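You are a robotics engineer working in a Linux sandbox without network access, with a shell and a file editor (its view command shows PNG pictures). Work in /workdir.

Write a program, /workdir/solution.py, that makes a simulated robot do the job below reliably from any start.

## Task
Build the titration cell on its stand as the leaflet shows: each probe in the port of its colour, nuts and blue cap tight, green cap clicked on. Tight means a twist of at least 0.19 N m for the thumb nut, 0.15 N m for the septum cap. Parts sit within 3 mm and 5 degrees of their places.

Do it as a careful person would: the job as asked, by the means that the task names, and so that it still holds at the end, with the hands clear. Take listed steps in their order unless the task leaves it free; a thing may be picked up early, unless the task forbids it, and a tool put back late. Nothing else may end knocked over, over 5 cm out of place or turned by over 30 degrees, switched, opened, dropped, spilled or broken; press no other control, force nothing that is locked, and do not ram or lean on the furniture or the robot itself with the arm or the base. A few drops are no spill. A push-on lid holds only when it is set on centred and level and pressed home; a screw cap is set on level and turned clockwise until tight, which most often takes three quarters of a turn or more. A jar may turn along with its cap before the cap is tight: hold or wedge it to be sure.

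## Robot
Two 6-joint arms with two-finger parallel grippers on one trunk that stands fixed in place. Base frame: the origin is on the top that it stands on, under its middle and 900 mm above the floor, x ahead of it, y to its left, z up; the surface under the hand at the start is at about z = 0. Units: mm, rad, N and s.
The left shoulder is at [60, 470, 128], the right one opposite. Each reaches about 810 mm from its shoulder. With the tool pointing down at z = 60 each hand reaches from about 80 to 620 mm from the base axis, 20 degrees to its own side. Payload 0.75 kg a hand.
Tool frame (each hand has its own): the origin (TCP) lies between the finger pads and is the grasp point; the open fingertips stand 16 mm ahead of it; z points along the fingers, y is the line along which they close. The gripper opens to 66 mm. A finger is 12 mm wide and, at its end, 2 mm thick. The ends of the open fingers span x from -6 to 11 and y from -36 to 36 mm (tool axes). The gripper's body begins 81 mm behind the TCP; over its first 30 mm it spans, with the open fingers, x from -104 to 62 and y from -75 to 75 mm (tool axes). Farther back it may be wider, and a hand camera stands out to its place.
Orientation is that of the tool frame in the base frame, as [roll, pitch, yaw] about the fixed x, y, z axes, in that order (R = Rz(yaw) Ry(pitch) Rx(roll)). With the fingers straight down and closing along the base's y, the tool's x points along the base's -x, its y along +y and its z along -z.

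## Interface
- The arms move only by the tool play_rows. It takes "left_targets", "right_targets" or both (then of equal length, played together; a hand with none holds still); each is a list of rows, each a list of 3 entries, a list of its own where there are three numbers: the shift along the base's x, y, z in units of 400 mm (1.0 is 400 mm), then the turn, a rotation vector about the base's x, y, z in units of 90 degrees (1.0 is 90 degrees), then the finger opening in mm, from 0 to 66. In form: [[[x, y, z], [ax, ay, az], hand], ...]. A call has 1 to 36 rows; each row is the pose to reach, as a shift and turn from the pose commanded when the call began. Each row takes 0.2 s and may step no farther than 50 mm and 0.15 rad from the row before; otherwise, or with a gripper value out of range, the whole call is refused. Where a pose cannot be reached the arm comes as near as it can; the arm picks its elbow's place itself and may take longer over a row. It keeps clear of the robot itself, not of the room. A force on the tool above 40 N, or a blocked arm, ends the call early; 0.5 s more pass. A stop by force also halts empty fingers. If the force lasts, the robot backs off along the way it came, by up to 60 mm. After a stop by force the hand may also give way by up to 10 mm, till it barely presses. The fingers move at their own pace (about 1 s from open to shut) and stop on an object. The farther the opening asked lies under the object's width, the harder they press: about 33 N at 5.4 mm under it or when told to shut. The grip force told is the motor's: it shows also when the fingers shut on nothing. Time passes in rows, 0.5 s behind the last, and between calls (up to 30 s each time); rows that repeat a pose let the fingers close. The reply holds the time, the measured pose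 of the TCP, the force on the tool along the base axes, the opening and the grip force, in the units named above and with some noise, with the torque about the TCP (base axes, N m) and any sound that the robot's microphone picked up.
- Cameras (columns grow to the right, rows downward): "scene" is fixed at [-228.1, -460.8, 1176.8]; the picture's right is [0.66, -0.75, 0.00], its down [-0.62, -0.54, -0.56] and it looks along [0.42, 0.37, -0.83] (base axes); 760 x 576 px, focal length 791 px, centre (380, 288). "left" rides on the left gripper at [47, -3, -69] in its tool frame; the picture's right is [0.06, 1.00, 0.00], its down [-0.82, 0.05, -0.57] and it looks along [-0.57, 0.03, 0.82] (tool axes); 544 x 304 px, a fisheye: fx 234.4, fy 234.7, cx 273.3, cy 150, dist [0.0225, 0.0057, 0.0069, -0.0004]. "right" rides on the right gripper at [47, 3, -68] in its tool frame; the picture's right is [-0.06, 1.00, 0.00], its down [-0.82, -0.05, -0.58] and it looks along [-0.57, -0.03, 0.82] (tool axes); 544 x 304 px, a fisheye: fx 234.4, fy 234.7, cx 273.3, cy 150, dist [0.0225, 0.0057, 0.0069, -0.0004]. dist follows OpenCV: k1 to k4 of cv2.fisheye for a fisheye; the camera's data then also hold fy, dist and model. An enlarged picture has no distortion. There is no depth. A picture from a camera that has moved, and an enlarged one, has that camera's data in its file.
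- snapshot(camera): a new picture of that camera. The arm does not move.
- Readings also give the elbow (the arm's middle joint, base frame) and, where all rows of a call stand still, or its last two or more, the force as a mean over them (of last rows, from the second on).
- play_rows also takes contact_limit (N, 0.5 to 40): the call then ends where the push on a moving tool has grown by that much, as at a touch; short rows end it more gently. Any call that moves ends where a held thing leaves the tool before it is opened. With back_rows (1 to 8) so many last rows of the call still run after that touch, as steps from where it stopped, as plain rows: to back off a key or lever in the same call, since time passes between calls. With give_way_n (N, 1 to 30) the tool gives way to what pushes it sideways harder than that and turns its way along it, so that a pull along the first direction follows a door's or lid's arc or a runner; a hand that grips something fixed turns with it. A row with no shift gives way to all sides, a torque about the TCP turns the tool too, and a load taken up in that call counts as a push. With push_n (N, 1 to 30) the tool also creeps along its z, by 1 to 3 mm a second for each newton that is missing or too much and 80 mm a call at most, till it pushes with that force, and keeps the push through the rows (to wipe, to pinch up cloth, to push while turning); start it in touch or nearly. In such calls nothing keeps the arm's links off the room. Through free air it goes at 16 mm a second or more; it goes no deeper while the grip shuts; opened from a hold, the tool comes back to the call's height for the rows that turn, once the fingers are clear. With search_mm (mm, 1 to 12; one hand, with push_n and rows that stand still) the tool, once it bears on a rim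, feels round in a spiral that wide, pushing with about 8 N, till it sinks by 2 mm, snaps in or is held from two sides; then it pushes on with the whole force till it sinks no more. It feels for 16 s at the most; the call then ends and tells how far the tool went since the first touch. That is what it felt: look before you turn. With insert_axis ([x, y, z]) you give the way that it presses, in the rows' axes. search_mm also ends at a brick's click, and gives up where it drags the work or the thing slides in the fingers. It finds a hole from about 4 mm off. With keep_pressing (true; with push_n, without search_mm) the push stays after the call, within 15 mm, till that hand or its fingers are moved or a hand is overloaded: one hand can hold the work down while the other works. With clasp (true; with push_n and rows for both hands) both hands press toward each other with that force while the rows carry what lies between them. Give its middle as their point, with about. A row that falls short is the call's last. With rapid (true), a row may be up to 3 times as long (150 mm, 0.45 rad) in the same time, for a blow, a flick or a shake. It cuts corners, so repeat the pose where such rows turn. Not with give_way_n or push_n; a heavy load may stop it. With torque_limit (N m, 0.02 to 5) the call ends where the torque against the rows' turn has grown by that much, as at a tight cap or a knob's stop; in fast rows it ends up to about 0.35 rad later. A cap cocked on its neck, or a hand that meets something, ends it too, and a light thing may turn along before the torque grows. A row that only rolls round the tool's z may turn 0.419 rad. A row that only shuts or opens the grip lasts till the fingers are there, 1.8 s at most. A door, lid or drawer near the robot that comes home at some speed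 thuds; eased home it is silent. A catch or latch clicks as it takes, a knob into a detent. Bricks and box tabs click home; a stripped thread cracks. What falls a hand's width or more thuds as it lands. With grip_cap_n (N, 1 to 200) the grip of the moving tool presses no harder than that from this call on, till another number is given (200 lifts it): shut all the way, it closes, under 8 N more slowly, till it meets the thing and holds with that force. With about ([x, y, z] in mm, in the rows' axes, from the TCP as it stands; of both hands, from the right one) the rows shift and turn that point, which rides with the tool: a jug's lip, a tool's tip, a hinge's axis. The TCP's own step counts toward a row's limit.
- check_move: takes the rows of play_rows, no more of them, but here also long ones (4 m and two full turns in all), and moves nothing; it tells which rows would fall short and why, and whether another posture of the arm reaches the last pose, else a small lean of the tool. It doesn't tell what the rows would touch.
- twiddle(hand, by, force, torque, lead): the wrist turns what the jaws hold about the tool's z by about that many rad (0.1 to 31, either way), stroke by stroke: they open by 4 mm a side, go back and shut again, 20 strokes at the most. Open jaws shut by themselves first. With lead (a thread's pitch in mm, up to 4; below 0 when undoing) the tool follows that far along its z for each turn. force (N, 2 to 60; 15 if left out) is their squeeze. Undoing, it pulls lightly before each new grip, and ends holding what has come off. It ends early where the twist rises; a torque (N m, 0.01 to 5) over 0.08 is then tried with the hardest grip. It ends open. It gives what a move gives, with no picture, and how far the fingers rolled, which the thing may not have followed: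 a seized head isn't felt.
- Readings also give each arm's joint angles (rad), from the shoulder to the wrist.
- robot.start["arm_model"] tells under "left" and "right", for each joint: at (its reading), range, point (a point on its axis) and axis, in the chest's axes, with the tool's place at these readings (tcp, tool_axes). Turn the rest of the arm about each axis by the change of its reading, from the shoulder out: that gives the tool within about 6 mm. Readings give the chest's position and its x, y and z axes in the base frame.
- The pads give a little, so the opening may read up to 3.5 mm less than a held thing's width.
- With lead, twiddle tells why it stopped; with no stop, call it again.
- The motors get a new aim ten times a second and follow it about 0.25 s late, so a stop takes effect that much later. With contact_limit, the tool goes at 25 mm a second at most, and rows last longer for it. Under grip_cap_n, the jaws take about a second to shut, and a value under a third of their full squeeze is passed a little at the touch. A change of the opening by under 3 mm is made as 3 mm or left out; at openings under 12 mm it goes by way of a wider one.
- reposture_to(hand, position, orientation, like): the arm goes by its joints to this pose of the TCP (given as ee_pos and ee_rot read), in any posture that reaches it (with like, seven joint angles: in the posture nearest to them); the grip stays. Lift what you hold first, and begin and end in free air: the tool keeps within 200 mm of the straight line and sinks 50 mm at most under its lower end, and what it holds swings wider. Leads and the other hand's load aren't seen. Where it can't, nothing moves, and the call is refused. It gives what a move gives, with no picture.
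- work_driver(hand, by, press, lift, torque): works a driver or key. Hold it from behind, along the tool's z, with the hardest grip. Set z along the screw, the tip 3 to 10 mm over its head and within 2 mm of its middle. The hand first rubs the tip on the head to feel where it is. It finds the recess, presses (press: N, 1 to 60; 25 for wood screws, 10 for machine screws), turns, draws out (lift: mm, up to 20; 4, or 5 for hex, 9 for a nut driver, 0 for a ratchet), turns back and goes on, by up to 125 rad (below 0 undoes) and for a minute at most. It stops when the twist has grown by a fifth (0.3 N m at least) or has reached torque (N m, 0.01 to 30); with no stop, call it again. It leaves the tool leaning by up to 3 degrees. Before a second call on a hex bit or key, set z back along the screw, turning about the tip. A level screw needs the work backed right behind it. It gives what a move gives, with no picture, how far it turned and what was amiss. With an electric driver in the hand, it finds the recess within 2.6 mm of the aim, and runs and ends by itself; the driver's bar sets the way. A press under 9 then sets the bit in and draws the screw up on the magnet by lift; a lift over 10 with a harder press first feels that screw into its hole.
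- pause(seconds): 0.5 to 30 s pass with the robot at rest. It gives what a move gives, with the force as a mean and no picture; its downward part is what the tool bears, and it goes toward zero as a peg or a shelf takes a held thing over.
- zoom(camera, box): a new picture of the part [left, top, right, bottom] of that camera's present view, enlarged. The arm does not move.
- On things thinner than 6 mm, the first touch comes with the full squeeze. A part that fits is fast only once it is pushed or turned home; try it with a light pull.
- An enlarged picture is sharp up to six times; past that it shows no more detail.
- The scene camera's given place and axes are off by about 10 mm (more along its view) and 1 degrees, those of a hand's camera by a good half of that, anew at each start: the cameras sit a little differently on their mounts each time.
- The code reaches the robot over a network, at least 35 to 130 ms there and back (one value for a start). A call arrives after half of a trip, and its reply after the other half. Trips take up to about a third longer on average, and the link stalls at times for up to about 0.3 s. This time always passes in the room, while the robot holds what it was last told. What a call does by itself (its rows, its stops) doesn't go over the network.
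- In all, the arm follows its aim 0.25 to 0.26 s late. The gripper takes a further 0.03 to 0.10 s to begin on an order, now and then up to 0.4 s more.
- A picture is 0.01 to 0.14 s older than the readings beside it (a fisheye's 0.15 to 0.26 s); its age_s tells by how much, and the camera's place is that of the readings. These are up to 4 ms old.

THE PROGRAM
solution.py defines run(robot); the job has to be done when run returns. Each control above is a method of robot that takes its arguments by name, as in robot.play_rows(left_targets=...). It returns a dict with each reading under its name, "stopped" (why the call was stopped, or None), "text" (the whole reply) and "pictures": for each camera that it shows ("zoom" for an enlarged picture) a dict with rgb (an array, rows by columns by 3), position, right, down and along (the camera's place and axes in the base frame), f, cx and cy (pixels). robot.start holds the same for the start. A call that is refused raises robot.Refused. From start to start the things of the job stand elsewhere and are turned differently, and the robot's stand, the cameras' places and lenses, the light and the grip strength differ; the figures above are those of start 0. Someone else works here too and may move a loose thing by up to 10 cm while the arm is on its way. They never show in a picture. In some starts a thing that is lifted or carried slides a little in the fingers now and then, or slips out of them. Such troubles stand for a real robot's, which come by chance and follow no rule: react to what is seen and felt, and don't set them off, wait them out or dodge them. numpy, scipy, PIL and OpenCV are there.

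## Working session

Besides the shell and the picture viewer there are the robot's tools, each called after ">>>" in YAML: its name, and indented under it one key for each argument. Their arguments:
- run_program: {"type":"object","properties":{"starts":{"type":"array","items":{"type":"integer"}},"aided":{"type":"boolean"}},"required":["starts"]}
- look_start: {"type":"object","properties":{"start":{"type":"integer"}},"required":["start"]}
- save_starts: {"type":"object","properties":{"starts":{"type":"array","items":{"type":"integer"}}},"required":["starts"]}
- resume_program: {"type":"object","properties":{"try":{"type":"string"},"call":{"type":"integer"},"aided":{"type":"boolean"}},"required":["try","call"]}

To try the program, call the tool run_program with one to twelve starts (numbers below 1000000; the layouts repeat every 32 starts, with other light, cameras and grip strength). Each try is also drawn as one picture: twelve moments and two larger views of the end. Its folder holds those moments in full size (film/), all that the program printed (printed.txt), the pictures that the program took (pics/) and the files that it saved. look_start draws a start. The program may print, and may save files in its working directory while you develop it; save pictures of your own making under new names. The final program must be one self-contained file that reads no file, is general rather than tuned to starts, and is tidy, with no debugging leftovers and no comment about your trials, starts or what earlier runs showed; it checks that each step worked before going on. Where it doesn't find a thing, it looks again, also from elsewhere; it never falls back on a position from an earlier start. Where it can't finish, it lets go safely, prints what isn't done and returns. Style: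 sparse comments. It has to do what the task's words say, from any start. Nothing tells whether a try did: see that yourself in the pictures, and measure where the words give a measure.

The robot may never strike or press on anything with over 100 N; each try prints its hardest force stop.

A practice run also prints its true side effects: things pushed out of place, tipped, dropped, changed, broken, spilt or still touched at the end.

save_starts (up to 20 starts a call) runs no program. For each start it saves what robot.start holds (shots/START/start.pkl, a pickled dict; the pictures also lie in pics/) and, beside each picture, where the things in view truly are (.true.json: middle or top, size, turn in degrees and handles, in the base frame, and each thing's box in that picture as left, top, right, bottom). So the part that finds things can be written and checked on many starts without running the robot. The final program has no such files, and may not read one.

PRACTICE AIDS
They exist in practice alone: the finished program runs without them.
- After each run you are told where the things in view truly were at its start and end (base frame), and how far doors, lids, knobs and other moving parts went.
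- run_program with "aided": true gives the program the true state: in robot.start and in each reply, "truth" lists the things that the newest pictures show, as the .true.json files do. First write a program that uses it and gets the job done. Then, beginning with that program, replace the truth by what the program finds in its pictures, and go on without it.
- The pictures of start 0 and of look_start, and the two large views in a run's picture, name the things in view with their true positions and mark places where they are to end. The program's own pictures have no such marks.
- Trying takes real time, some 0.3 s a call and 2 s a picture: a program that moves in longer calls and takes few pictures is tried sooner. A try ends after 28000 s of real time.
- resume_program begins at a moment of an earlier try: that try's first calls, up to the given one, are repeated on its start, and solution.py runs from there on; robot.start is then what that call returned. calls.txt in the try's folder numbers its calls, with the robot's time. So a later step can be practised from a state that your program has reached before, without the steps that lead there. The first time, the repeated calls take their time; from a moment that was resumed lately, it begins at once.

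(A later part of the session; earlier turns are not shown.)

```bash
cd /workdir; cat src/50_job.py
```

```text
# ---------------------------------------------------------------- looking

Sight = namedtuple("Sight", "seen missed")
WIDE = [100, 0, 444, 150]
TILES = [[x, y, x + 380, y + 288] for x, y in ((90, 30), (330, 130), (60, 200), (290, 288))]
# Views of the table from a hand: radius, bearing, height, tilt and roll.
OUTLOOKS = [(280, 10, 315, 0, 40), (450, -5, 340, 30, 0), (320, -35, 315, 0, -70),
            (450, -40, 340, 30, 0), (450, -72, 340, 25, 0), (300, -70, 315, 0, 70)]
PARKED = 240, 60, 315


def outlook(side, radius, bearing, z, tilt=0, roll=0):
    return posture(side, radius, bearing * DEG * SIDES[side], z, tilt * DEG, roll * DEG * SIDES[side])


def box_of(thing, T=None, grow=0.0):
    corners = thing.shape.corners
    return carry(thing.T if T is None else T, list(product(*zip(corners.min(0) - grow, corners.max(0) + grow))))


def cells_around(place):
    return np.array([(place[0] + x, place[1] + y, 0) for x in (-45, 45) for y in (-45, 45)])


class Lookout:
    """Takes pictures and moves the arms through free air."""

    def __init__(self, robot):
        self.robot, self.world = robot, World()
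        self.arms = {side: Arm(robot, limb) for side, limb in self.world.limbs.items()}
        self.lenses, self.chance = robot.start["pictures"], np.random.default_rng(0)

    def look(self, source, box=None):
        """Takes a picture and tells which known things it shows, or fails to show, in their places."""
        world = self.world
        if box is None:
            world.take_in(source, self.robot.snapshot(camera=source)["pictures"][source])
        else:
            world.take_in(source, self.robot.zoom(camera=source, box=box)["pictures"]["zoom"])
        if source in self.arms and not self.arms[source].held:
            world.see_fingers()
        matches = world.track_all().items()
        return Sight({thing for thing, match in matches if match.seen},
                     {thing for thing, match in matches if match.missed})

    def look_at(self, source, *points):
        lens, scene = self.lenses[source], source == "scene"
        points = carry(inv((self.world.scene if scene else self.world.limbs[source].mount).T), np.vstack(points))
        angle = np.arccos(unit(points)[:, 2:])
        uv = unit(points[:, :2]) * (np.tan(angle) if scene else angle) * lens["f"] + (lens["cx"], lens["cy"])
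        bounds = np.array([(0, 0), (760, 576)] if scene else [(80, 0), (464, 220)])
        half = np.clip(np.ptp(uv, axis=0) / 2 + 8, 50, np.ptp(bounds, axis=0) / 2)
        middle = np.clip((uv.min(0) + uv.max(0)) / 2, bounds[0] + half, bounds[1] - half)
        return self.look(source, [int(v) for v in (*(middle - half), *(middle + half))])

    def travel(self, arm, goal, opening=None):
        """Goes to a posture, once the other arm is out of the way."""
        for other in self.arms.values():
            if other is not arm:
                self.park(other)
        self.go(arm, goal, opening or arm.opening)

    def go(self, arm, goal, opening):
        arm.withdraw()
        other = next(other.limb for other in self.arms.values() if other is not arm)
        room, load = Room(self.world, arm.side, {arm.held: None}, other.bodies() + [(finger_shapes(66), other.T)]), None
        if arm.held:
            load = with_margin(carry(arm.held.local, arm.held.shape.surface(8)))
        way = room.route(arm.limb.angles, goal, max(opening, arm.limb.width), load)
        arm.opening = opening
        arm.go(*way)

    def park(self, arm):
        goal = outlook(arm.side, *PARKED)
        if joint_travel(arm.limb.angles, goal) > 100:
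            self.go(arm, goal, arm.opening)

    def survey(self):
        """Finds all things and, from seeing them with each hand, the errors of the arms.
        Tells whether the stand is among them."""
        world = self.world
        for side, arm in self.arms.items():
            arm.go(posture(side, 290, arm.limb.angles[0], 315), outlook(side, *PARKED))
        for box in [None] + TILES:
            self.look("scene", box)
            world.discover_all()
        for side, arm in self.arms.items():
            for view in OUTLOOKS:
                arm.go(outlook(side, *view))
                self.look(side, WIDE)
                world.discover_all()
            arm.go(outlook(side, *PARKED))
        self.look("scene")
        world.discover_all()
        views = self.views(TABLE.mean(0))
        while not world.is_surveyed() and next(views, None):
            world.discover_all(credit=2)
        return world["stand"].known

    def check_table(self):
        """Notices things that someone has moved."""
        for thing in self.look("scene").missed:
            if thing.parent is GROUND and thing not in self.look_at("scene", box_of(thing, grow=110)).seen:
                self.world.discover(thing, cells_around(thing.middle))

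    def views(self, place):
        """Takes one picture after another, first of the surroundings of a place and then of all."""
        yield self.look_at("scene", place + circle(170, 0, n=8))
        for side in sorted(SIDES, key=lambda side: reach(side, place)):
            arm = self.arms[side]
            goals = [outlook(side, *view + self.chance.uniform(-1, 1, 5) * (20, 4, 15, 6, 50)) for view in OUTLOOKS]
            for goal in sorted(filter(arm.limb.allows, goals), key=lambda q: norm(chain(side, q)[-1, :3, 3] - place)):
                with suppress(Trouble):
                    self.travel(arm, goal)
                    yield self.look(side, WIDE)
            self.park(arm)
            for box in TILES:
                yield self.look("scene", box)

    def find(self, thing):
        """Searches for a thing that is not where it was."""
        world, doubt = self.world, spread(2, 8 * (thing.shape.turn > 0), 1.5, 3)
        world.declare(thing, False)
        thing.attach(GROUND)
        thing.tilt = 0
        for _ in self.views(thing.middle):
            if world.recover(thing, thing.haunts.items(), doubt) or thing.kind not in SLOTS and world.discover(thing):
                return
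        raise Trouble(f"the {thing.kind} cannot be found")

    def sight(self, arm, thing):
        """Looks at a thing with the hand's camera; it, or what it stands on, may have been moved meanwhile."""
        tips = carry(arm.limb.tool.T, [(0, y * (arm.limb.width / 2 + 14), z) for y in (-1, 1) for z in (TIP, -10)])
        for grow in (8, 25, 40):
            sight = self.look_at(arm.side, box_of(thing, grow=grow), tips)
            if self.world.reconsider(thing):
                raise Trouble(f"the {thing.kind} does not lie as it seemed to")
            if thing in sight.seen or thing.kind == "glass" and thing.fitted:
                return
            suspect = thing if self.world.marker(thing.base) in sight.seen else thing.base
            suspect.unsettle()
        if thing.parent is GROUND and thing in self.look_at("scene", box_of(thing, grow=60)).seen:
            return
        self.find(suspect)
        raise Trouble(f"the {thing.kind} was not where it had been")

    def locate_stand(self, arm):
        """Measures anew where the stand is, with the scene camera and a hand's."""
        stand = self.world["stand"]
        marker = self.world.marker(stand)
        for _ in range(3):
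            sights = [self.look_at(source, box_of(stand, grow=30)) for source in ("scene", arm.side)]
            if any(marker in sight.seen for sight in sights):
                return
            stand.unsettle()
        self.find(stand)


# ---------------------------------------------------------------- handling parts

# How a part may have swivelled between the fingertips.
PIVOTS = [np.eye(4)] + [pose(8 * EZ, axis * angle * DEG) @ pose(-8 * EZ)
                        for axis in (EX, EY) for angle in (-30, -20, -10, 10, 20, 30)]


class Hands(Lookout):
    def settle(self, arm, part, goal, within, any_yaw=False):
        """Steers part, a pose in the tool frame, till it is sideways within so many mm of the goal."""
        for upward in (1.6, 2, 2.4, 2.8):
            arm.steer(part, goal, any_yaw=any_yaw)
            miss = pose_miss(arm.limb.tool.T @ part, goal)
            if norm(miss[3:5]) < within and abs(miss[5]) < upward:
                return
        if norm(miss[3:]) > 8:
            raise Trouble("the hand does not get to its place")

    def overlook(self, arm, thing, plan):
        """Brings the open hand above a thing and looks at it."""
        def above():
            room = room_for(self.world, arm.side, thing, thing.parent)
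            return room.some_stance([thing.T @ plan.grip], plan.hold.opening, plan.hold.lift).above

        self.travel(arm, above(), plan.hold.opening)
        self.sight(arm, thing)
        if joint_travel(arm.limb.angles, above()) > 45:
            raise Trouble(f"the {thing.kind} was not where it had been")

    def approach(self, arm, thing, plan):
        """Brings the open fingers round a thing."""
        hold, grip = plan.hold, plan.grip
        self.overlook(arm, thing, plan)
        arm.exit = EZ, (thing.T @ grip)[:3, 3] + EZ * hold.lift
        hover = min(thing.shape.height - hold.tips, 24) + 9
        arm.steer(inv(grip), pose(EZ * hover) @ thing.T, any_yaw=False, step=14)
        self.sight(arm, thing)
        if norm((arm.limb.tool.T - thing.T @ grip)[:2, 3]) > 16:
            raise Trouble(f"the {thing.kind} was not where it had been")
        self.settle(arm, inv(grip), thing.T, 1.0)

    def pick(self, arm, thing, plan):
        self.approach(arm, thing, plan)
        arm.relax()
        thing.tilt_votes = {}
        if not arm.pinch(plan.hold):
            thing.unsettle()
            raise Trouble(f"the fingers missed the {thing.kind}")
        if thing.parent is GROUND:
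            thing.origin = thing.T
        thing.attach(arm.limb.tool)
        if plan.hold.leans[1:]:
            thing.loosen(spread(4, 12 * (thing.shape.turn > 0), 2, 1))
        thing.loosen(spread(2.5, 2, 1, 1) if plan.hold.wall else spread(1, 3 * (thing.shape.turn > 0), .8, .5))
        arm.held, arm.held_width = thing, arm.limb.width

    def watch(self, arm, seat, source):
        """Measures where the held part sits in the fingers and where its seat is."""
        thing, base = arm.held, seat.parent.base
        thing.loosen(spread(.3, .2, .2, .2))
        for grow in (0, 12, 24):
            grow += 20 * (source == "scene")
            sight = self.look_at(source, box_of(thing, grow=grow + 6), box_of(thing, seat.T, grow + 22))
            astray = base and self.world.marker(base) in sight.missed
            if not astray and (source == "scene" or thing not in sight.missed):
                return
            if astray:
                base.unsettle()
            else:
                guesses = [(thing.parent, pivot @ thing.local) for pivot in PIVOTS]
                self.world.recover(thing, guesses, spread(4, 5 * (thing.shape.turn > 0), 4, 3))
        if astray:
            self.locate_stand(arm)

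    def insert(self, arm, seat, hold):
        """Carries the held part to its seat and gets it past the mouth."""
        def goal(height):
            return seat.parent.T @ seat.local(height) @ turn

        def lower(*heights, **more):
            arm.steer(thing.local, *map(goal, heights), any_yaw=any_yaw, **more)

        def entered():
            return not seat.mouth or thing.snapped or seat.offset(thing)[2] < seat.inside

        thing = arm.held
        any_yaw, turns = not (seat.keyed or seat.sunk), seat.turns(inv(thing.local))
        arm.withdraw()
        self.check_table()
        for _ in range(3):
            stance = room_for(self.world, arm.side, thing, seat.parent).some_stance(
                [seat.T @ turn @ inv(thing.local) for turn in turns], hold.width + hold.release, seat.column)
            turn, before = turns[stance.index], seat.T[:3, 3]
            self.travel(arm, stance.above)
            self.watch(arm, seat, arm.side)
            tilt, aside, _ = seat.offset(thing)
            if norm(seat.T[:3, 3] - before) < 12 and aside < 20 and tilt < 9 * DEG:
                break
        if seat.parent is not GROUND:
            thing.haunts[seat.parent] = seat.local() @ turn
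        arm.exit = EZ, arm.limb.tool.T[:3, 3]
        if seat.column > seat.mouth + 50:
            lower(seat.column - 5, 85 if seat.sunk else seat.mouth + 28, step=16)
            self.watch(arm, seat, arm.side)
        for _ in range(3):
            lower(seat.mouth + 9)
            self.watch(arm, seat, "scene")
            self.watch(arm, seat, arm.side)
            self.settle(arm, thing.local, goal(seat.mouth + 3.5), .6, any_yaw)
            with suppress(Stopped):
                lower(max(seat.inside - 3.5, -1), step=4, touch=True)
            if not entered():
                arm.press(arm.limb.angles, seat.push)
            if not (entered() or seat.glass):
                arm.feel_for_hole(8)
            if entered():
                return
            arm.shift(EZ * 10)
            thing.loosen(spread(2, 1 - any_yaw, 1, 1))
            seat.parent.base.loosen(spread(0, .5, 1, 0))
        raise Trouble(f"the {thing.kind} does not go in")

    def place(self, arm, seat, hold):
        """Sets the held part into its seat, presses it home and lets go of it."""
        thing = arm.held
        if seat.glass or not seat.guides(thing):
            self.insert(arm, seat, hold)
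        if seat.offset(thing)[2] > seat.slack + 1:
            with suppress(Stopped):
                arm.shift(-EZ * seat.offset(thing)[2], step=5, touch=True, contact_limit=20)
        start = arm.limb.angles
        if seat.push:
            arm.press(start, seat.push)
        if seat.snaps and not thing.snapped:
            arm.press(start, 32)
        high = max(seat.offset(thing)[2] - 1, 0)
        arm.relax()
        arm.held = None
        thing.attach(seat.parent)
        if seat.snaps:
            # The cap can cling to one finger and lift its tube out; a short stroke down strips it off.
            arm.set_opening(hold.width + 5)
            arm.shift(-EZ * 6, step=3)
        arm.set_opening(hold.width + hold.release)
        if seat.parent is GROUND:
            thing.reset(GROUND, pose((*thing.T[:2, 3], seat.T[2, 3]), EZ * yaw_of(thing.T)),
                        spread(.5, 8 * (thing.shape.turn > 0), 2.5, .5))
        else:
            thing.reset(seat.parent, pose(seat.local(high / 2)[:3, 3], EZ * yaw_of(thing.local)),
                        spread(min(.8 + high, 4), 3 * (thing.shape.turn > 0), seat.play, 1 + high))
        if seat.glass:
            seat.glass.loosen(spread(0, 0, 1.9 if seat.sunk else 1.2, 0))
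        if seat.sunk:
            arm.exit_along_fingers(hold.lift)

    def inspect(self, arm, thing):
        """Looks how a part sits that has been let go. Glass hardly shows, nor does what lies in it."""
        arm.withdraw()
        for _ in range(3):
            sights = [self.look_at(source, box_of(thing, grow=30)) for source in (arm.side, "scene")]
            cocked = thing.kind == "seal ring" and thing in sights[0].missed
            if any(thing in sight.seen for sight in sights) and not cocked or thing.kind in ("glass", "cross"):
                return
            thing.loosen(spread(2, 0, 1.5, 4))
        if all(thing in sight.missed for sight in sights):
            self.find(thing)

    def put_away(self, arm, hold):
        """Sets the held part down in its slot of the rack, or on a free spot of the table."""
        thing = arm.held
        if thing.kind in SLOTS:
            seats = [slot_seat(self.world, thing.kind, thing.haunts[self.world["rack"]])] * 2
        else:
            spots = sorted(free_spots(self.world, thing, []),
                           key=lambda spot: max(reach(arm.side, spot[0]), 450) - 2 * min(spot[1], 70))
            seats = [Seat(thing.kind, GROUND, T, column=hold.lift, push=0)
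                     for T in [thing.origin] + [pose(place) for place, _ in spots[:300:10]]]
        for seat in seats:
            if arm.held:
                with suppress(Trouble):
                    self.place(arm, seat, hold)

    def let_go(self, arm):
        """Lowers the held part onto whatever is below it and opens the fingers."""
        thing = arm.held
        with suppress(Stopped):
            arm.shift(-EZ * carry(thing.T, thing.shape.corners)[:, 2].min(), touch=True, contact_limit=20)
        arm.relax()
        arm.held, arm.exit = None, (EZ, arm.limb.tool.T[:3, 3] + EZ * 80)
        thing.attach(GROUND)
        arm.set_opening(arm.limb.width + 10)

    def set_upright(self, thing):
        """Sees from nearby how a toppled part lies, turns it toward upright and sets it down on a free spot."""
        holds = [] if thing.tilt_votes else [HOLDS[thing.kind], HOLDS[thing.kind].cramped(thing.shape)]
        for plan in islice((plan for hold in holds for plan in plan_picks(self.world, thing, thing.T, hold)), 1):
            self.overlook(self.arms[plan.side], thing, plan)
        plan, above, tilt = plan_righting(self.world, thing)
        arm = self.arms[plan.side]
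        self.pick(arm, thing, plan)
        try:
            self.travel(arm, above)
        finally:
            if arm.held:
                self.let_go(arm)
        place, yaw = thing.middle * (1, 1, 0), np.arctan2(-thing.T[0, 1], thing.T[1, 1])
        height, doubt = self.world.ground_at(thing, place)
        thing.tilt = tilt
        thing.reset(GROUND, pose(place + EZ * height, EZ * yaw), doubt + spread(0, 12 * (tilt > 0), 4, 0))

    def transfer(self, thing, seat, plan):
        """Takes a thing to a seat; if that fails, it is put away again."""
        arm = self.arms[plan.side]
        try:
            self.pick(arm, thing, plan)
            self.place(arm, seat, plan.hold)
        except Trouble:
            if arm.held:
                self.put_away(arm, plan.hold)
            raise
        if thing.fitted and not seat.thread:
            self.inspect(arm, thing)

    def turn(self, thing, thread, turns, easy=0.0):
        """Screws a nut or cap down by so many turns or till it is tight. Returns whether it is."""
        if not thing.fitted:
            raise Trouble(f"the {thing.kind} has come off")
        plan = plan_turn(self.world, thing)
        arm = self.arms[plan.side]
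        if arm.exit is None or norm(pose_miss(arm.limb.tool.T, thing.T @ plan.grip)[3:]) > 2.5 \
                or angle_between(arm.limb.tool.T[:3, 2], -thing.T[:3, 2]) > 2 * DEG:
            self.approach(arm, thing, plan)
        try:
            went, tight = arm.screw(plan.hold, thread, turns * 2 * np.pi, easy * 2 * np.pi)
        except Trouble:
            arm.set_opening(plan.hold.opening)
            arm.withdraw()
            raise
        thing.local = thing.local @ pose(-EZ * thread.pitch * went / (2 * np.pi))
        thing.loosen(spread(0, 0, 0, .8))
        thing.base.loosen(spread(0, 3, 2, 0))
        arm.withdraw()
        self.locate_stand(arm)
        return tight

    def pull(self, drag):
        """Draws the stand over the table by one of its rods."""
        def foot():
            return pose(carry(stand.T, drag.rod))

        stand = self.world["stand"]
        shift, plan = plan_pull(self.world, drag.rod, drag.shift) or (None, None)
        if not plan:
            raise Trouble("there is no room to pull the stand")
        arm, before = self.arms[plan.side], foot()
        stance = Room(self.world, arm.side).some_stance([foot() @ plan.grip], ROD.opening, ROD.lift, slant=True)
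        self.travel(arm, stance.above, ROD.opening)
        self.locate_stand(arm)
        if norm(foot() - before) > 12:
            raise Trouble("the stand was not where it had been")
        arm.exit_along_fingers(0)
        arm.steer(np.eye(4), backed(foot() @ plan.grip, 25, True), any_yaw=False)
        self.look_at(arm.side, box_of(stand))
        self.settle(arm, np.eye(4), foot() @ plan.grip, 1.5)
        if not arm.pinch(ROD):
            raise Trouble("the fingers missed the rod")
        start = arm.limb.tool.T[:3, 3]
        with suppress(Stopped):
            arm.haul(pulled(arm.side, foot(), shift) @ plan.grip, (6, 9, 12), 7)
        shift = (arm.limb.tool.T[:3, 3] - start) * (1, 1, 0)
        stand.reset(GROUND, trail(stand.T, drag.rod, shift, 200), spread(.15, 12, 14, .2))
        arm.relax()
        arm.set_opening(ROD.opening)
        arm.exit_along_fingers(ROD.lift)
        arm.withdraw()
        self.locate_stand(arm)

    def slide(self, goal):
        """Slides the rack over the table by its bar."""
        rack, plan = self.world["rack"], plan_bar(self.world, goal)
        if not plan:
            raise Trouble("there is no room to slide the rack")
        arm = self.arms[plan.side]
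        self.approach(arm, rack, plan)
        if not arm.pinch(BAR):
            raise Trouble("the fingers missed the rack")
        held = inv(arm.limb.tool.T) @ rack.T
        with suppress(Stopped):
            arm.haul(goal @ inv(held), (1.5, 3.5), 1.5)
        arm.relax()
        T = arm.limb.tool.T @ held
        rack.reset(GROUND, pose((*T[:2, 3], 0), EZ * yaw_of(T)), spread(.15, 3, 5, .2))
        arm.set_opening(BAR.opening)
        arm.exit = EZ, arm.limb.tool.T[:3, 3] + EZ * BAR.lift
        arm.withdraw()
        self.sight(arm, rack)


# ---------------------------------------------------------------- the job

class Job(Hands):
    def __init__(self, robot):
        super().__init__(robot)
        self.seats = seats(self.world)
        self.todo = list(self.seats)

    def persist(self, step, tries):
        """Repeats a step till it tells that it is done."""
        reason = "a step has failed again and again"
        for _ in range(tries):
            try:
                if step():
                    return
            except Trouble as trouble:
                reason = trouble
                if any(arm.held for arm in self.arms.values()):
                    break
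        raise Trouble(reason)

    def need(self, *things):
        """Makes sure that things are found and stand upright."""
        for thing in things:
            if not thing.known:
                self.find(thing)
            if thing.tilt:
                self.set_upright(thing)
            if thing.tilt:
                raise Trouble(f"the {thing.kind} does not stand upright")

    def clear_way(self, mover, drag):
        for thing in drag.blocking:
            self.need(thing)
            avoid = [(mover.shape, T) for T in drag.swept]
            move = plan_relay(self.world, thing, drag.swept[0][:3, 3], avoid=avoid)
            if not move:
                raise Trouble(f"the {thing.kind} cannot be cleared out of the {mover.kind}'s way")
            self.transfer(thing, *move)

    def bring_stand(self):
        """Pulls the stand, while it is empty, to where an upright hand can turn its nuts."""
        stand = self.world["stand"]
        self.need(stand, self.world["rack"])
        drag = site_room(self.world, stand.T) < 4 and plan_drag(self.world)
        if drag:
            self.clear_way(stand, drag)
            self.pull(drag)
        return not drag

    def bring_rack(self):
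        """Slides the rack to where one hand can take each probe to its port."""
        rack = self.world["rack"]
        self.need(self.world["stand"], rack)
        drag = plan_slide(self.world, [seat.kind for seat in self.todo if seat.kind in SLOTS])
        if drag:
            self.clear_way(rack, drag)
            rack.origin = rack.T if rack.origin is None else rack.origin
            self.slide(drag.swept[0])
        return not drag

    def rack_in_place(self):
        rack = self.world["rack"]
        return rack.origin is None or norm(pose_miss(rack.T, rack.origin) * (0, 0, 120, 1, 1, 0)) < 22

    def return_rack(self):
        rack = self.world["rack"]
        if not self.rack_in_place():
            self.need(rack)
            self.slide(rack.origin)
        return self.rack_in_place()

    def fit(self, seat):
        """Brings a part to its seat and takes it again, a few times at most, if it does not sit right.
        A nut or cap is screwed down, short of tight."""
        def sits():
            nearly = thing.fitted and seat.offset(thing)[2] < seat.slack + 2 and not seat.snaps
            return seat.has(thing) or nearly and len(retakes) >= seat.retakes

        def step():
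            self.need(seat.parent.base, thing.base, thing)
            if not thing.fitted:
                move = plan_move(self.world, thing, seat, plans)
                if not move:
                    self.check_table()
                    self.find(thing)
                    raise Trouble(f"no arm can bring the {thing.kind} to its place")
                plans.append(move[1])
                self.transfer(thing, *move)
            elif not sits():
                hold = plans[-1].hold
                retakes.append(plans[-1]._replace(hold=replace(hold, spare=hold.release + 1)))
                self.transfer(thing, seat, retakes[-1])
            if seat.thread and seat.has(thing):
                self.turn(thing, seat.thread, seat.thread.turns, seat.thread.turns - .6)
            return sits()

        thing = min((t for t in self.world.things if t.kind == seat.kind and not t.fitted),
                    key=lambda t: (not t.known, norm(t.middle - seat.T[:3, 3])))
        plans, retakes = [], []
        self.persist(step, 14)
        return thing

    def fasten(self, last, thread):
        """Tightens all of a kind in turn, once the last is on, so that the head stays level."""
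        others = [thing for thing in self.world.things if thing.kind == last.kind and thing is not last]
        if all(thing.fitted for thing in others):
            for thing in [last] + others + [last] * bool(others):
                self.persist(lambda: self.turn(thing, thread, 2.5), 7)

    def build(self):
        while self.todo:
            waiting = [seat for seat in self.todo if seat.kind in SLOTS]
            seat = self.todo[0]
            if seat is self.seats[0]:
                self.persist(self.bring_stand, 16)
            if seat in waiting:
                self.persist(self.bring_rack, 6)
                seat = plan_order(self.world, waiting)[0]
            thing = self.fit(seat)
            if seat.thread:
                self.fasten(thing, seat.thread)
            self.todo.remove(seat)

    def finish(self):
        """Lets go, puts the rack back, takes the hands away, and returns what is not done."""
        for arm in self.arms.values():
            with suppress(Trouble):
                if arm.held:
                    self.let_go(arm)
        with suppress(Trouble):
            self.persist(self.return_rack, 5)
        for arm in self.arms.values():
            with suppress(Trouble):
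                self.park(arm)
        loose = [thing.kind for thing in self.world.things if not thing.fitted]
        left = [seat.kind for seat in self.seats if seat in self.todo or seat.kind in loose]
        return left + ["putting the rack back"] * (not self.rack_in_place())
```

```bash
cd /workdir; cat src/45_plan.py
```

```text
# ---------------------------------------------------------------- planning

Stance = namedtuple("Stance", "cost index above")
Plan = namedtuple("Plan", "cost side hold slope grip")
Drag = namedtuple("Drag", "cost rod shift swept blocking")
Thread = namedtuple("Thread", "pitch turns torque")
TILTS = 0, 12, 24, 33, 40, 45
STEEP = TILTS + (52, 58, 64)


@dataclass(frozen=True)
class Hold:
    """How a part is pinched: its width there, the height of the fingertips and their offsets from its axis,
    the hand's angles to choose from (degrees), and the share of the usual margins that is kept.
    A tilted hand reaches less deep over a high rim, as the wall curves into its way."""
    width: float
    tips: float
    wall: float = 0.0
    rim: float = 0.0
    back: float = 0.0
    pad: float = 2.0
    spare: float = 22.0
    release: float = 8.0
    lift: float = 70.0
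    step: int = 15
    tilts: tuple = TILTS
    leans: tuple = (0,)
    skews: tuple = (0,)
    care: float = 1.0

    @property
    def opening(self):
        return self.width + self.spare

    def grips(self, tilt=0, lean=0, skew=0, wall=1):
        """Poses of the tool in the part's frame, all round the part."""
        tilt, lean = tilt * DEG, lean * DEG
        tips = max(self.tips, 3 + abs(lean) * self.width / 2, self.rim - 22 / np.tan(tilt + .2))
        ahead = 7 * np.sin(tilt) * (self.rim > 0) - self.back
        height = tips + 8 * np.cos(tilt) + (9.5 - self.pad) * np.sin(tilt)
        slope = rot(EZ * skew * DEG) @ rot(EX * lean) @ rot(-EY * tilt) @ DOWN @ pose((-self.pad, 0, 8 - TIP))
        return [rot(EZ * yaw * DEG) @ pose((ahead, wall * self.wall, height)) @ slope
                for yaw in range(0, 360, self.step)]

    def ways(self):
        """How far the hand slopes, with its grips, the most upright first."""
        ways = product(self.tilts, self.leans, self.skews, (1, -1) if self.wall else (1,))
        return sorted(((way[0] + 2 * norm(way[1:3], 1), self.grips(*way)) for way in ways),
                      key=lambda way: way[0])

    def finer(self):
        return replace(self, tilts=tuple(range(self.tilts[0], self.tilts[-1] + 1, 4)), care=.4,
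                       spare=self.spare if self.wall else min(self.spare, 12), step=self.step if self.back else 10)

    def cramped(self, shape, care=.4):
        """For a part that only has to be got out of a corner."""
        return replace(self.finer(), tilts=(*range(0, 48, 6), 48, 51, 54, 57), lift=38, care=care,
                       skews=(0, -18, 18) if self.back else (0,),
                       leans=tuple(range(-24, 25, 8)) if shape.width < 45 else (0,))


HOLDS = {
    "centring ring": Hold(8.2, 7.5, wall=34.7, spare=16),
    "glass": Hold(3, 58, wall=45.7, rim=81.3, spare=18, lift=60),
    "cross": Hold(10, 3, back=16, pad=3.5, spare=14, step=90),
    "seal ring": Hold(11, 3, wall=44.5, spare=16),
    "head": Hold(21, PLATE + 2.5),
    "nut": Hold(26.4, 3.5, pad=0, spare=18),
    "septum": Hold(19.4, 7),
    "blue cap": Hold(31.3, 4, pad=0, spare=18),
    "drain tube": Hold(14, 88, spare=12, lift=82, tilts=STEEP),
    "dosing tip": Hold(14, 88, spare=12, lift=82, tilts=STEEP),
    "electrode": Hold(16, 88, spare=12, lift=82, tilts=STEEP),
    "drying tube": Hold(24.2, 50, spare=12, lift=50, tilts=STEEP),
    "green cap": Hold(24.8, 3, spare=18),
}
# The fingers reach the bottom of the glass only nearly shut, and with the hand turned to pass between the rods.
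INTO_GLASS = Hold(10, 4.5, back=-14, pad=3.5, spare=12, release=4, lift=120, step=90, tilts=(13,))
# The fingers open farther than the tube can lean.
ONTO_TUBE = replace(HOLDS["green cap"], release=30)
TURNING_LIFT = 36.0
ROD = Hold(6, 54, back=-8, spare=26, lift=60, tilts=STEEP)
BAR = Hold(39.4, 62, spare=18, lift=75, step=180, tilts=(0, 12, 24, 33))
LONGEST_PULL = 125.0
# The stand, pulled by a rod, turns like a trailer whose hitch has a length between these.
HITCHES = 110, 400


def with_margin(points, reach=0.0):
    """Adds to each point the room it needs, which grows with its distance from the fingertips."""
    return np.c_[points, .05 * np.minimum(norm(points, axis=1) + reach, 300)]


@cache
def hand_points(opening):
    fingers = finger_shapes(0).surface(6)
    fingers = fingers[fingers[:, 2] < TIP - 5]
    return [with_margin(fingers + np.sign(fingers[:, 1:2]) * EY * opening / 2), with_margin(HAND.surface(11))]


def supposed(thing, moved):
    if moved.get(thing) is not None:
        return moved[thing]
    return supposed(thing.parent, moved) @ thing.local if isinstance(thing.parent, Thing) else thing.T


def backed(T, by, slant):
    """A tool pose drawn back: straight up, or along the fingers."""
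    return T @ pose(-EZ * by) if slant else pose(EZ * by) @ T


class Room:
    """What an arm has to keep clear of, with some things moved or (None) taken away."""
    FOREARM_POINTS = with_margin(FOREARM.surface(22), 300)

    def __init__(self, world, side, moved={}, more=()):
        bodies = [*world.fixtures(), *more]
        bodies += [(t.shape, supposed(t, moved)) for t in world.things if t.known and moved.get(t, 0) is not None]
        self.side, self.limb = side, world.limbs[side]
        self.solids = [(solid, inv(T)) for shape, T in bodies for solid in shape.solids]
        corners = [carry(T, solid.corners) for shape, T in bodies for solid in shape.solids]
        self.low, self.high = np.array([c.min(0) for c in corners]), np.array([c.max(0) for c in corners])

    def gap(self, points, margins, most, floor=True):
        margins = np.broadcast_to(margins, len(points))
        least = min((points[:, 2] - margins).min(), most) if floor else most
        low, high = self.low - most - margins.max(), self.high + most + margins.max()
        for i in np.flatnonzero(((low < points.max(0)) & (high > points.min(0))).all(1)):
            near = ((points > low[i]) & (points < high[i])).all(1)
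            if near.any():
                solid, back = self.solids[i]
                least = min(least, (solid.distance(carry(back, points[near])) - margins[near]).min())
        return least

    def arm_gap(self, q, opening, load=None, most=18.0, care=1.0):
        frames = chain(self.side, q)
        clouds = [(frames[-1], points) for points in hand_points(round(opening))]
        clouds += [(frames[2], self.FOREARM_POINTS)] + ([] if load is None else [(frames[-1], load)])
        return min(self.gap(carry(T, points[:, :3]), points[:, 3] * care, most) for T, points in clouds)

    def stance(self, tools, opening, column, care=1.0, slant=False):
        """The cost, index and upper joint angles of the best tool pose to come down to, or None."""
        options, best = [], None
        for i, T in enumerate(tools):
            ends = (solve_joints(self.side, backed(T, height, slant)) for height in (column, 0))
            ends = list(takewhile(lambda q: self.limb.allows(q, SPARE * max(care, 0)), ends))
            if len(ends) == 2 and abs(ends[0] - ends[1]).max() < 1:
                stretched = 200 * max(0, .78 - ends[0][2]) ** 2
                options.append((12 * abs(ends[1][3]) + ends[1][5] ** 2 / 2 + stretched, i, ends))
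        for cost, i, (high, low) in sorted(options, key=lambda option: option[:2]):
            if best and cost >= best.cost:
                break
            gap = 7.0
            for share in np.linspace(0, 1, int(column / 30) + 2):
                if gap > 1:
                    q = follow(self.side, low + (high - low) * share, backed(tools[i], column * share, slant))
                    gap = self.arm_gap(q, opening, most=gap, care=care)
            cost += (7 - gap) ** 2 / 2
            if gap > 1 and not (best and cost >= best.cost):
                best = Stance(cost, i, high)
        return best

    def some_stance(self, tools, opening, column, slant=False):
        """A stance for a move that was planned before, if need be with less margin than then."""
        for care in (1, .4, -.3):
            stance = self.stance(tools, opening, column, care, slant)
            if stance:
                return stance
        raise Trouble("there is no room for the hand")

    def route(self, start, goal, opening, load=None):
        """Waypoints from start to goal, by way of raised postures where the straight way is not free."""
        nodes = [start, *raised(self.side, start), *raised(self.side, goal), goal]
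        half, last = len(nodes) // 2, len(nodes) - 1

        @cache
        def free(a, b, margin, care):
            ends = [self.arm_gap(q, opening, load, care=care) for q in (start, goal)]
            shares = np.linspace(0, 1, int(joint_travel(nodes[a], nodes[b]) / min(22, 6 + margin)) + 2)[1:]
            for share in sorted(shares, key=lambda share: share * 7.3 % 1):
                q = nodes[a] + (nodes[b] - nodes[a]) * share
                needed = min(margin, *(gap - 2 + joint_travel(q, end) * margin / 160
                                       for gap, end in zip(ends, (start, goal))))
                if not self.limb.allows(q, -.01) or self.arm_gap(q, opening, load, needed + 1, care) < needed:
                    return False
            return True

        ways = [list(dict.fromkeys((0, a, b, last))) for a in range(half) for b in range(half, last + 1)]
        ways.sort(key=lambda way: sum(joint_travel(nodes[a], nodes[b]) + 40 for a, b in zip(way, way[1:])))
        for margins, way in product(((16, 1), (8, 1), (2, 1), (2, .3)), ways):
            if all(free(*leg, *margins) for leg in sorted(zip(way, way[1:]), key=lambda leg: leg[0] < half <= leg[1])):
                return [nodes[i] for i in way[1:]]
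        raise Trouble("there is no free way for the arm")


def raised(side, q):
    """Postures with the wrist higher and, as needed or by choice, nearer, or with the hand swung up."""
    x, y, z = chain(side, q)[4, :3, 3] - shoulder(side)
    for rise, share, swung in ((50, 1, 0), (110, 1, 0), (180, 1, 0), (270, 1, 0), (60, .75, 0), (180, .7, 0),
                               (300, .6, 0), (60, 1, .2), (150, 1, .3)):
        height = min(z + rise, 500)
        radius = np.clip(np.hypot(x, y) * share, 220, np.sqrt(592 ** 2 - height ** 2))
        change = posture(side, radius, 0, height + 128 - LINKS[5, 2])[1:3] - q[1:3]
        up = q + np.r_[0, change, 0, 0, 0]
        if abs(q[3]) < .6:
            up[4] = np.clip(q[4] - change.sum() - swung, .3, 2)
        yield up
    for slant in (False, True):
        yield follow(side, q, backed(chain(side, q)[-1], 90, slant))


class Seat:
    """Where a part of a kind is let go. It comes down from column above that, may first touch at mouth, has entered
    at inside, is pressed with push, may stand high by slack while it is held, and has some play sideways."""

    def __init__(self, kind, parent, nominal, mouth=0.0, column=0.0, inside=None, push=6.0, slack=4.0, play=.7,
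                 thread=None, glass=None):
        self.kind, self.parent, self.nominal, self.thread, self.glass = kind, parent, nominal, thread, glass
        self.mouth, self.column, self.inside = mouth, max(column, mouth + 28), inside or mouth - min(mouth, 7) / 2
        self.push, self.slack, self.play = push, slack, play
        self.sunk, self.keyed, self.snaps = (kind == name and parent is not GROUND
                                             for name in ("cross", "head", "green cap"))
        self.hold = INTO_GLASS if self.sunk else ONTO_TUBE if self.snaps else HOLDS[kind]
        self.retakes = 4 if self.sunk else 2

    def local(self, height=0.0):
        """The pose on the parent. A part enters the glass on its axis and ends halfway to that of the stand."""
        share = 1 if height > self.mouth > 0 else .5
        aside = self.glass.local[:3, 3] * (share, share, 0) if self.glass else 0
        return pose(aside + EZ * height) @ self.nominal

    @property
    def T(self):
        return self.parent.T @ self.local()

    def turns(self, grip):
        """The turns about the seat's axis that a part in this grip may be given."""
        if self.sunk:
            return [rot(EZ * (np.arctan2(-y, -x) - yaw_of(grip))) for x, y in RODS]
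        return [rot(EZ * yaw * DEG) for yaw in range(0, 360, 360 if self.keyed else 15)]

    def offset(self, thing):
        """A part's tilt, its distance from the seat's axis (or both axes) and its height above the seat."""
        T, axes = inv(self.T) @ thing.T, [self.glass, self.parent] if self.glass else [self]
        return angle_between(T[:3, 2], EZ), max(norm((inv(axis.T) @ thing.T)[:2, 3]) for axis in axes), T[2, 3]

    def guides(self, thing):
        tilt, aside, height = self.offset(thing)
        return self.mouth and tilt < 10 * DEG and aside < 4 and height < self.inside

    def has(self, thing):
        if not thing.fitted or self.thread:
            return thing.fitted and self.guides(thing)
        if self.snaps:
            return thing.snapped
        tilt, aside, height = self.offset(thing)
        return tilt < 4.5 * DEG and aside < 2.5 - .3 * self.sunk and height + tilt * thing.shape.width / 4 < 2.8


def seats(world):
    """The parts' seats, in the leaflet's order."""
    stand, glass, head = world["stand"], world["glass"], world["head"]

    def on(kind, parent, z, at=(0, 0), **more):
        return Seat(kind, parent, pose((*at, z)), **more)

    return [on("centring ring", stand, DECK + 1, mouth=6, column=130),
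            on("glass", stand, DECK + 1, mouth=17, column=130, inside=4, play=1.5),
            on("cross", stand, DECK + 5, column=120, push=0, play=2.6, glass=glass),
            on("seal ring", stand, HEAD_HEIGHT - 13, mouth=8, column=55, inside=2, push=0, play=1.2, glass=glass),
            on("head", stand, HEAD_HEIGHT - 1, mouth=29, push=8),
            *[on("nut", stand, ROD_TOP - 8, rod, mouth=8, slack=5, thread=Thread(1, 5.55, .3)) for rod in RODS],
            on("septum", head, 25.5, mouth=7, push=16),
            on("blue cap", head, 27, mouth=13, slack=8, thread=Thread(3, 1.4, .26)),
            *[on(kind, head, PLATE - depth, PORTS[kind], mouth=depth, push=8) for kind, depth in
              (("drain tube", 66), ("dosing tip", 66), ("electrode", 66), ("drying tube", 13))],
            on("green cap", world["drying tube"], 71, mouth=9, push=24)]


def room_for(world, side, thing, parent, moved={}):
    """The room without a part that is taken from parent or set on it. See INTO_GLASS for the cross."""
    gone = [thing] + [world["glass"], parent] * (thing.kind == "cross" and parent is not GROUND)
    return Room(world, side, {**moved, **dict.fromkeys(gone)})


def plan_picks(world, thing, start, hold, keyed=False, moved={}):
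    """Yields ways to take a thing at start, the most upright first; if keyed, one for each turn about it."""
    rooms = {side: Room(world, side, {**moved, thing: None}) for side in SIDES if reach(side, start[:3, 3]) < 830}
    for (slope, grips), side in product(hold.ways(), rooms):
        for choice in [[grip] for grip in grips] if keyed else [grips]:
< truncated lines 291-322 >
...RNING_LIFT, care)
        if stance:
            q = solve_joints(side, thing.T @ grips[stance.index])
            spun = [np.r_[q[:5], roll] for roll in np.linspace(-2.7, 2.7, 12)]
            if all(room.arm_gap(angles, hold.opening, care=care) > 0 for angles in spun):
                cost = stance.cost + joint_travel(limb.angles, q) / 100 - 100 * care
                plans.append(Plan(cost, side, replace(hold, lift=TURNING_LIFT), 0, grips[stance.index]))
    if not plans:
        raise Trouble(f"no arm has room to turn the {thing.kind}")
    return min(plans, key=lambda plan: plan.cost)


def slot_seat(world, kind, slot):
    return Seat(kind, world["rack"], slot, RACK_TOP - slot[2, 3], HOLDS[kind].lift)


def plan_probe(world, seat, failed=(), moved={}):
    thing = world[seat.kind]
    for hold in (seat.hold, seat.hold.finer()):
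        plan = plan_transfer(world, thing, thing.T, seat, hold, failed, moved)
        if plan:
            return plan._replace(cost=plan.cost + 100 * (hold.care < 1))


def plan_order(world, waiting):
    """The order of the seats in which the probes least hinder each other."""
    @cache
    def best(left):
        moved, orders = {world[seat.kind]: seat.T for seat in waiting if seat not in left}, []
        for seat in left:
            plan, rest = plan_probe(world, seat, (), moved), best(tuple(other for other in left if other is not seat))
            orders.append((norm([plan.cost if plan else 999, rest[0]], 6), [seat] + rest[1]))
        return min(orders, key=lambda order: order[0], default=(0, []))

    return best(tuple(waiting))[1]


def free_spots(world, thing, avoid):
    """Places on the table or the mat where the thing has room, with how much."""
    spots = np.array([(x, y, 9.0) for x in range(20, 680, 16) for y in range(-640, 641, 16)])
    spots = spots[np.minimum(reach("left", spots), reach("right", spots)) < 600]
    bodies = world.fixtures() + [(t.shape, t.T) for t in world.things if t.known and t is not thing] + avoid
    gaps = np.min([solid.distance(carry(inv(T), spots + EZ * z)) for shape, T in bodies for solid in shape.solids
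                   for z in (0, 55) if solid.high[2] > 5], axis=0) - thing.shape.width / 2
    for spot, gap in zip(spots[gaps > 15], gaps[gaps > 15]):
        height = world.ground_at(thing, spot)[0]
        if height != 2:
            yield np.array([*spot[:2], height]), gap


def plan_relay(world, thing, goal, onward=lambda T: True, avoid=[], failed=()):
    """A stop on the table, from which the thing can go onward to the goal, and the plan to get there; or None."""
    def strain(place, gap):
        there = min(max(reach(side, place), reach(side, thing.middle), 570) for side in sides)
        further = min(max(reach(side, place), 520) + max(reach(side, goal), 480) for side in SIDES)
        return there + 2 * further - 2 * min(gap, 70) + .05 * norm(place - thing.middle)

    hold = HOLDS[thing.kind]
    for holds in ([hold], [hold.cramped(thing.shape, care) for care in (.4, 0)]):
        picks = sorted((plan._replace(cost=plan.cost + 20 * (not each.care)) for each in holds
                        for plan in plan_picks(world, thing, thing.T, each)), key=lambda plan: plan.cost)
        sides, tried = {plan.side for plan in picks}, []
        picks = sorted((plan for side in sides for plan in [p for p in picks if p.side == side][:8]),
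                       key=lambda plan: plan.slope)
        for place, _ in sorted(free_spots(world, thing, avoid) if picks else [], key=lambda spot: strain(*spot)):
            if len(tried) < 70 and all(norm(place - other) > 30 for other in tried):
                tried.append(place)
                stop = Seat(thing.kind, GROUND, pose(place, EZ * yaw_of(thing.T)), column=holds[0].lift, push=0)
                plan = plan_place(world, thing, picks, stop, failed)
                if plan and onward(stop.T):
                    return stop, plan


def plan_move(world, thing, seat, failed=()):
    """The seat itself or a stop on the way to it, and the plan to take the thing there; or None."""
    if thing.kind in SLOTS:
        plan = plan_probe(world, seat, failed)
        return plan and (seat, plan)
    for hold in (seat.hold, seat.hold.finer()):
        plan = plan_transfer(world, thing, thing.T, seat, hold, failed)
        move = (seat, plan) if plan else plan_relay(
            world, thing, seat.T[:3, 3], lambda T: plan_transfer(world, thing, T, seat, hold), failed=failed)
        if move:
            return move
    return plan_relay(world, thing, seat.T[:3, 3], failed=failed)


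def plan_righting(world, thing):
    """How to take a toppled part by its rim, the posture from which to set it down as near to upright as the hand
    can tilt, and the tilt at which it then comes to rest. In a corner it is first brought out as it lies."""
    def tool(centre, slope, roll):
        return centre @ rot(-EY * slope * DEG) @ DOWN @ rot(EZ * roll) @ pose((-3.2, 0, 6 - TIP))

    x, _, z = thing.shape.solids[0].middle
    rooms, options = {side: Room(world, side, {thing: None}) for side in SIDES}, []
    for side, care, slope, roll in product(SIDES, (1, .4), range(-54, 43, 6), (0, np.pi)):
        hold, grip = replace(HOLDS[thing.kind], lift=50, care=care), tool(pose((x, 0, max(z, 10))), slope, roll)
        stance = rooms[side].stance([thing.T @ grip], hold.opening, hold.lift, care)
        for turn in (0, *range(46, min(thing.tilt, 54 - slope) + 1, 4)) if stance else ():
            cost = stance.cost + 40 * (care < 1) + (slope ** 2 + (slope + turn) ** 2) / 40 + 2 * (thing.tilt - turn)
            options.append((Plan(cost + 500 * (not turn), side, hold, slope, grip), roll, turn))
    spots = list(free_spots(world, thing, []))
    for plan, roll, turn in sorted(options, key=lambda option: option[0].cost):
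        spots.sort(key=lambda spot: abs(reach(plan.side, spot[0]) - 460) - 3 * min(spot[1], 70))
        for place, _ in spots[:60:6]:
            tools = [tool(pose(place + 12 * EZ, EZ * yaw * DEG), plan.slope + turn, roll) for yaw in range(0, 360, 15)]
            stance = rooms[plan.side].stance(tools, plan.hold.opening, 50)
            if stance:
                return plan, stance.above, min((0, *TOPPLED[thing.kind]), key=lambda t: abs(thing.tilt - turn - t))
    raise Trouble(f"no arm can set the toppled {thing.kind} upright")


def upright_room(world, place):
    """By how many mm the better arm can reach past a place with its hand upright above the cell."""
    rooms = []
    for side, limb in world.limbs.items():
        x, y, _ = place - shoulder(side)
        radius, waist = np.hypot(x, y), (np.arctan2(y, x) - limb.errors[0]) * SIDES[side]
        rooms.append(min(524 - radius, radius - 230, (waist - LOWEST[0] - SPARE[0]) * radius))
    return max(rooms)


def site_room(world, T):
    return min(upright_room(world, place) for place in carry(T, np.c_[RODS + [(0, 0)], np.zeros(4)]))


def trail(T, rod, shift, hitch, share=1.0):
    """The stand's pose when one rod has been pulled by shift; the rest swings in behind it, as a trailer does."""
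    ahead = swing(T[:3, :3] @ rod * (1, 1, 0), shift)[2]
    turn = ahead - 2 * np.arctan(np.tan(ahead / 2) * np.exp(-norm(shift) * share / hitch))
    return pose(carry(T, rod) + shift * share, EZ * turn) @ rot(log(T)[:3]) @ pose(-rod)


def pulled(side, foot, shift):
    """The frame of a rod's foot after a pull, turned along with the arm."""
    before = (foot[:3, 3] - shoulder(side)) * (1, 1, 0)
    return pose(foot[:3, 3] + shift, swing(before, before + shift))


def plan_pull(world, rod, shift, moved={}):
    """How to pull a rod by shift, or else by a part of it: that part and the plan, in the frame of the rod's foot."""
    stand = world["stand"]
    foot, shift = pose(carry(stand.T, rod)), shift / np.ceil(norm(shift) / LONGEST_PULL)
    parts = [shift] + [shift * share for share in (.6, .35) if share * norm(shift) > 40]
    for care, part in product((1, .4), parts):
        ends, plans = [trail(stand.T, rod, part, hitch) for hitch in HITCHES], []
        for side in SIDES:
            rooms = [Room(world, side, {**moved, stand: T}) for T in (stand.T, *ends)]
            end, space = pulled(side, foot, part), (ROD.opening, ROD.lift, care, True)
            for tilt in ROD.tilts:
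                grips = [grip for grip in ROD.grips(tilt) if world.limbs[side].allows(solve_joints(side, foot @ grip))
                         and all(room.stance([end @ grip], *space) for room in rooms[1:])]
                stance = rooms[0].stance([foot @ grip for grip in grips], *space)
                if stance:
                    plans.append(Plan(tilt + stance.cost, side, ROD, tilt, grips[stance.index]))
                    break
        if plans:
            return part, min(plans, key=lambda plan: plan.cost)


def pick_cost(world, thing, moved={}):
    holds = HOLDS[thing.kind], HOLDS[thing.kind].cramped(thing.shape)
    return next((plan.cost + 40 * (hold.care < 1) for hold in holds
                 for plan in plan_picks(world, thing, thing.T, hold, moved=moved)), 999)


class Sweep:
    """Tells what the stand or the rack would run into on its way over the table."""

    def __init__(self, world, thing):
        self.foot = thing.shape.solids[0]
        self.parts = [t for t in world.things if t.known and t.parent is GROUND and t.kind in HOLDS]
        self.fixed = Room(world, "left", dict.fromkeys(self.parts + world.group(thing)))
        outline = self.foot.surface(14) * (1, 1, 0)
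        self.outline = outline[(abs(outline) > self.foot.high - 10).any(1) & (abs(outline).max(1) > 70)] + EZ * 2
        self.start, self.at_first = thing.T[:3, 3], self.gap(thing.T)

    def gap(self, T):
        return self.fixed.gap(carry(T, self.outline), 0, 15, floor=False)

    def is_free(self, poses):
        return all(self.gap(T) >= min(12, self.at_first - 3 + norm(T[:3, 3] - self.start) / 15) for T in poses)

    def blocking(self, poses):
        """The parts in the way; the first pose is the final one, round which they need room to be picked."""
        return [t for t in self.parts if min(self.foot.distance(carry(inv(T) @ t.T, t.shape.corners) * (1, 1, 0)).min()
                                             - 14 * (k < 2) for k, T in enumerate(poses)) < 8]


def lean(side, places, z):
    """About how far (degrees) a hand has to lean outward to get to places at the height z."""
    tilts, (x, y, _) = np.arange(0, 91, 3) * DEG, (places - shoulder(side)).T
    limits = 200 * np.sin(tilts) + np.sqrt(590 ** 2 - (z - 128 + 200 * np.cos(tilts)) ** 2)
    beyond = np.maximum(0, LOWEST[0] + SPARE[0] - np.arctan2(y, x) * SIDES[side]) * np.hypot(x, y)
    return np.interp(np.hypot(x, y), np.maximum.accumulate(limits), tilts / DEG) + beyond / 4


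def rack_shifts(world, kinds):
    """Shifts of the rack, and a function of the stand's pose that tells how hard the probes are to bring
    from each of them."""
    rack, walls = world["rack"], Room(world, "left", dict.fromkeys(world.things))
    shifts = np.array([(x, y, 0.0) for x in range(-160, 161, 16) for y in range(-288, 289, 16)])
    outline = carry(rack.T, Sweep(world, rack).outline)
    shifts = shifts[[not shift.any() or walls.gap(outline + shift, 0, 15, floor=False) > 12 for shift in shifts]]
    leans = np.array([[lean(side, world[kind].middle + shifts, 200) for kind in kinds] for side in SIDES])
    effort = 6 * shifts.any(1) + .02 * norm(shifts, axis=1)

    def costs(T):
        ports = carry(T, [(*PORTS[kind], 0) for kind in kinds])
        worst = np.maximum(leans, [lean(side, ports, 270)[:, None] for side in SIDES]).min(0).max(0)
        apart = norm(np.maximum(abs(carry(inv(rack.T), T[:3, 3] - shifts)[:, :2]) - (125, 110), 0), axis=1)
        return np.maximum(worst, 40) + effort + np.maximum(0, 120 - apart) * shifts.any(1) / 2

    return shifts, costs


def plan_drag(world):
    """Where to pull the stand so that an upright hand reaches its threads, and the probes get there; or None."""
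    def strain(T):
        room = site_room(world, T)
        return 999 if room < 4 else probe_costs(T).min() + 1.5 * max(0, 24 - room)

    stand, probe_costs = world["stand"], rack_shifts(world, SLOTS)[1]
    sweep, options, best = Sweep(world, stand), [], None
    for at, x, y in product(RODS, range(-420, 201, 15), range(-300, 301, 15)):
        rod, shift = np.array([*at, 0]), np.array([x, y, 0.0])
        if norm(shift) > 25 and angle_between(stand.T[:3, :3] @ rod, shift) < 80 * DEG:
            cost = max(strain(trail(stand.T, rod, shift, hitch)) for hitch in HITCHES) + .04 * norm(shift)
            options.append((cost, rod, shift))
    for cost, rod, shift in sorted(options, key=lambda option: option[0]):
        if cost > (best.cost if best else 300):
            break
        shares = np.linspace(1, 0, int(norm(shift) / 20) + 1, endpoint=False)
        swept = [trail(stand.T, rod, shift, hitch, share) for share in shares for hitch in HITCHES]
        if sweep.is_free(swept):
            blocking = sweep.blocking(swept)
            cost += 4 * len(blocking)
            if (not best or cost < best.cost) and plan_pull(world, rod, shift, dict.fromkeys(blocking)):
                best = Drag(cost, rod, shift, swept, blocking)
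    if best:
        after = {stand: best.swept[0], **dict.fromkeys(best.blocking)}
        best.blocking.extend(t for t in sweep.parts if t not in after
                             and pick_cost(world, t, after) > max(pick_cost(world, t) + 8, 36))
    return best


def plan_bar(world, goal, moved={}):
    """How to hold the rack by its bar so as to slide it to goal, or None."""
    rack = world["rack"]
    for care, tilt, side in product((1, .4), BAR.tilts, SIDES):
        here, there = Room(world, side, moved), Room(world, side, {**moved, rack: goal})
        for x in (0, -50, 50, -94, 94):
            grips = [pose((x, 80, 0)) @ grip for grip in BAR.grips(tilt)]
            grips = [grip for grip in grips if there.stance([goal @ grip], BAR.opening, BAR.lift, care)]
            stance = here.stance([rack.T @ grip for grip in grips], BAR.opening, BAR.lift, care)
            if stance:
                return Plan(tilt + stance.cost, side, BAR, tilt, grips[stance.index])


def plan_slide(world, kinds):
    """Where to slide the rack so that these probes are clearly easier to bring to the stand; or None."""
    rack = world["rack"]
    shifts, costs = rack_shifts(world, kinds)
    sweep, costs = Sweep(world, rack), costs(world["stand"].T)
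    present = costs[~shifts.any(1)][0]
    for i in takewhile(lambda i: present > 50 and costs[i] < present, np.argsort(costs)):
        shares = np.linspace(1, 0, int(norm(shifts[i]) / 20) + 1, endpoint=False)
        swept = [pose(shifts[i] * share) @ rack.T for share in shares]
        if sweep.is_free(swept) and plan_bar(world, swept[0], dict.fromkeys(sweep.blocking(swept))):
            return Drag(costs[i], None, shifts[i], swept, sweep.blocking(swept))
```

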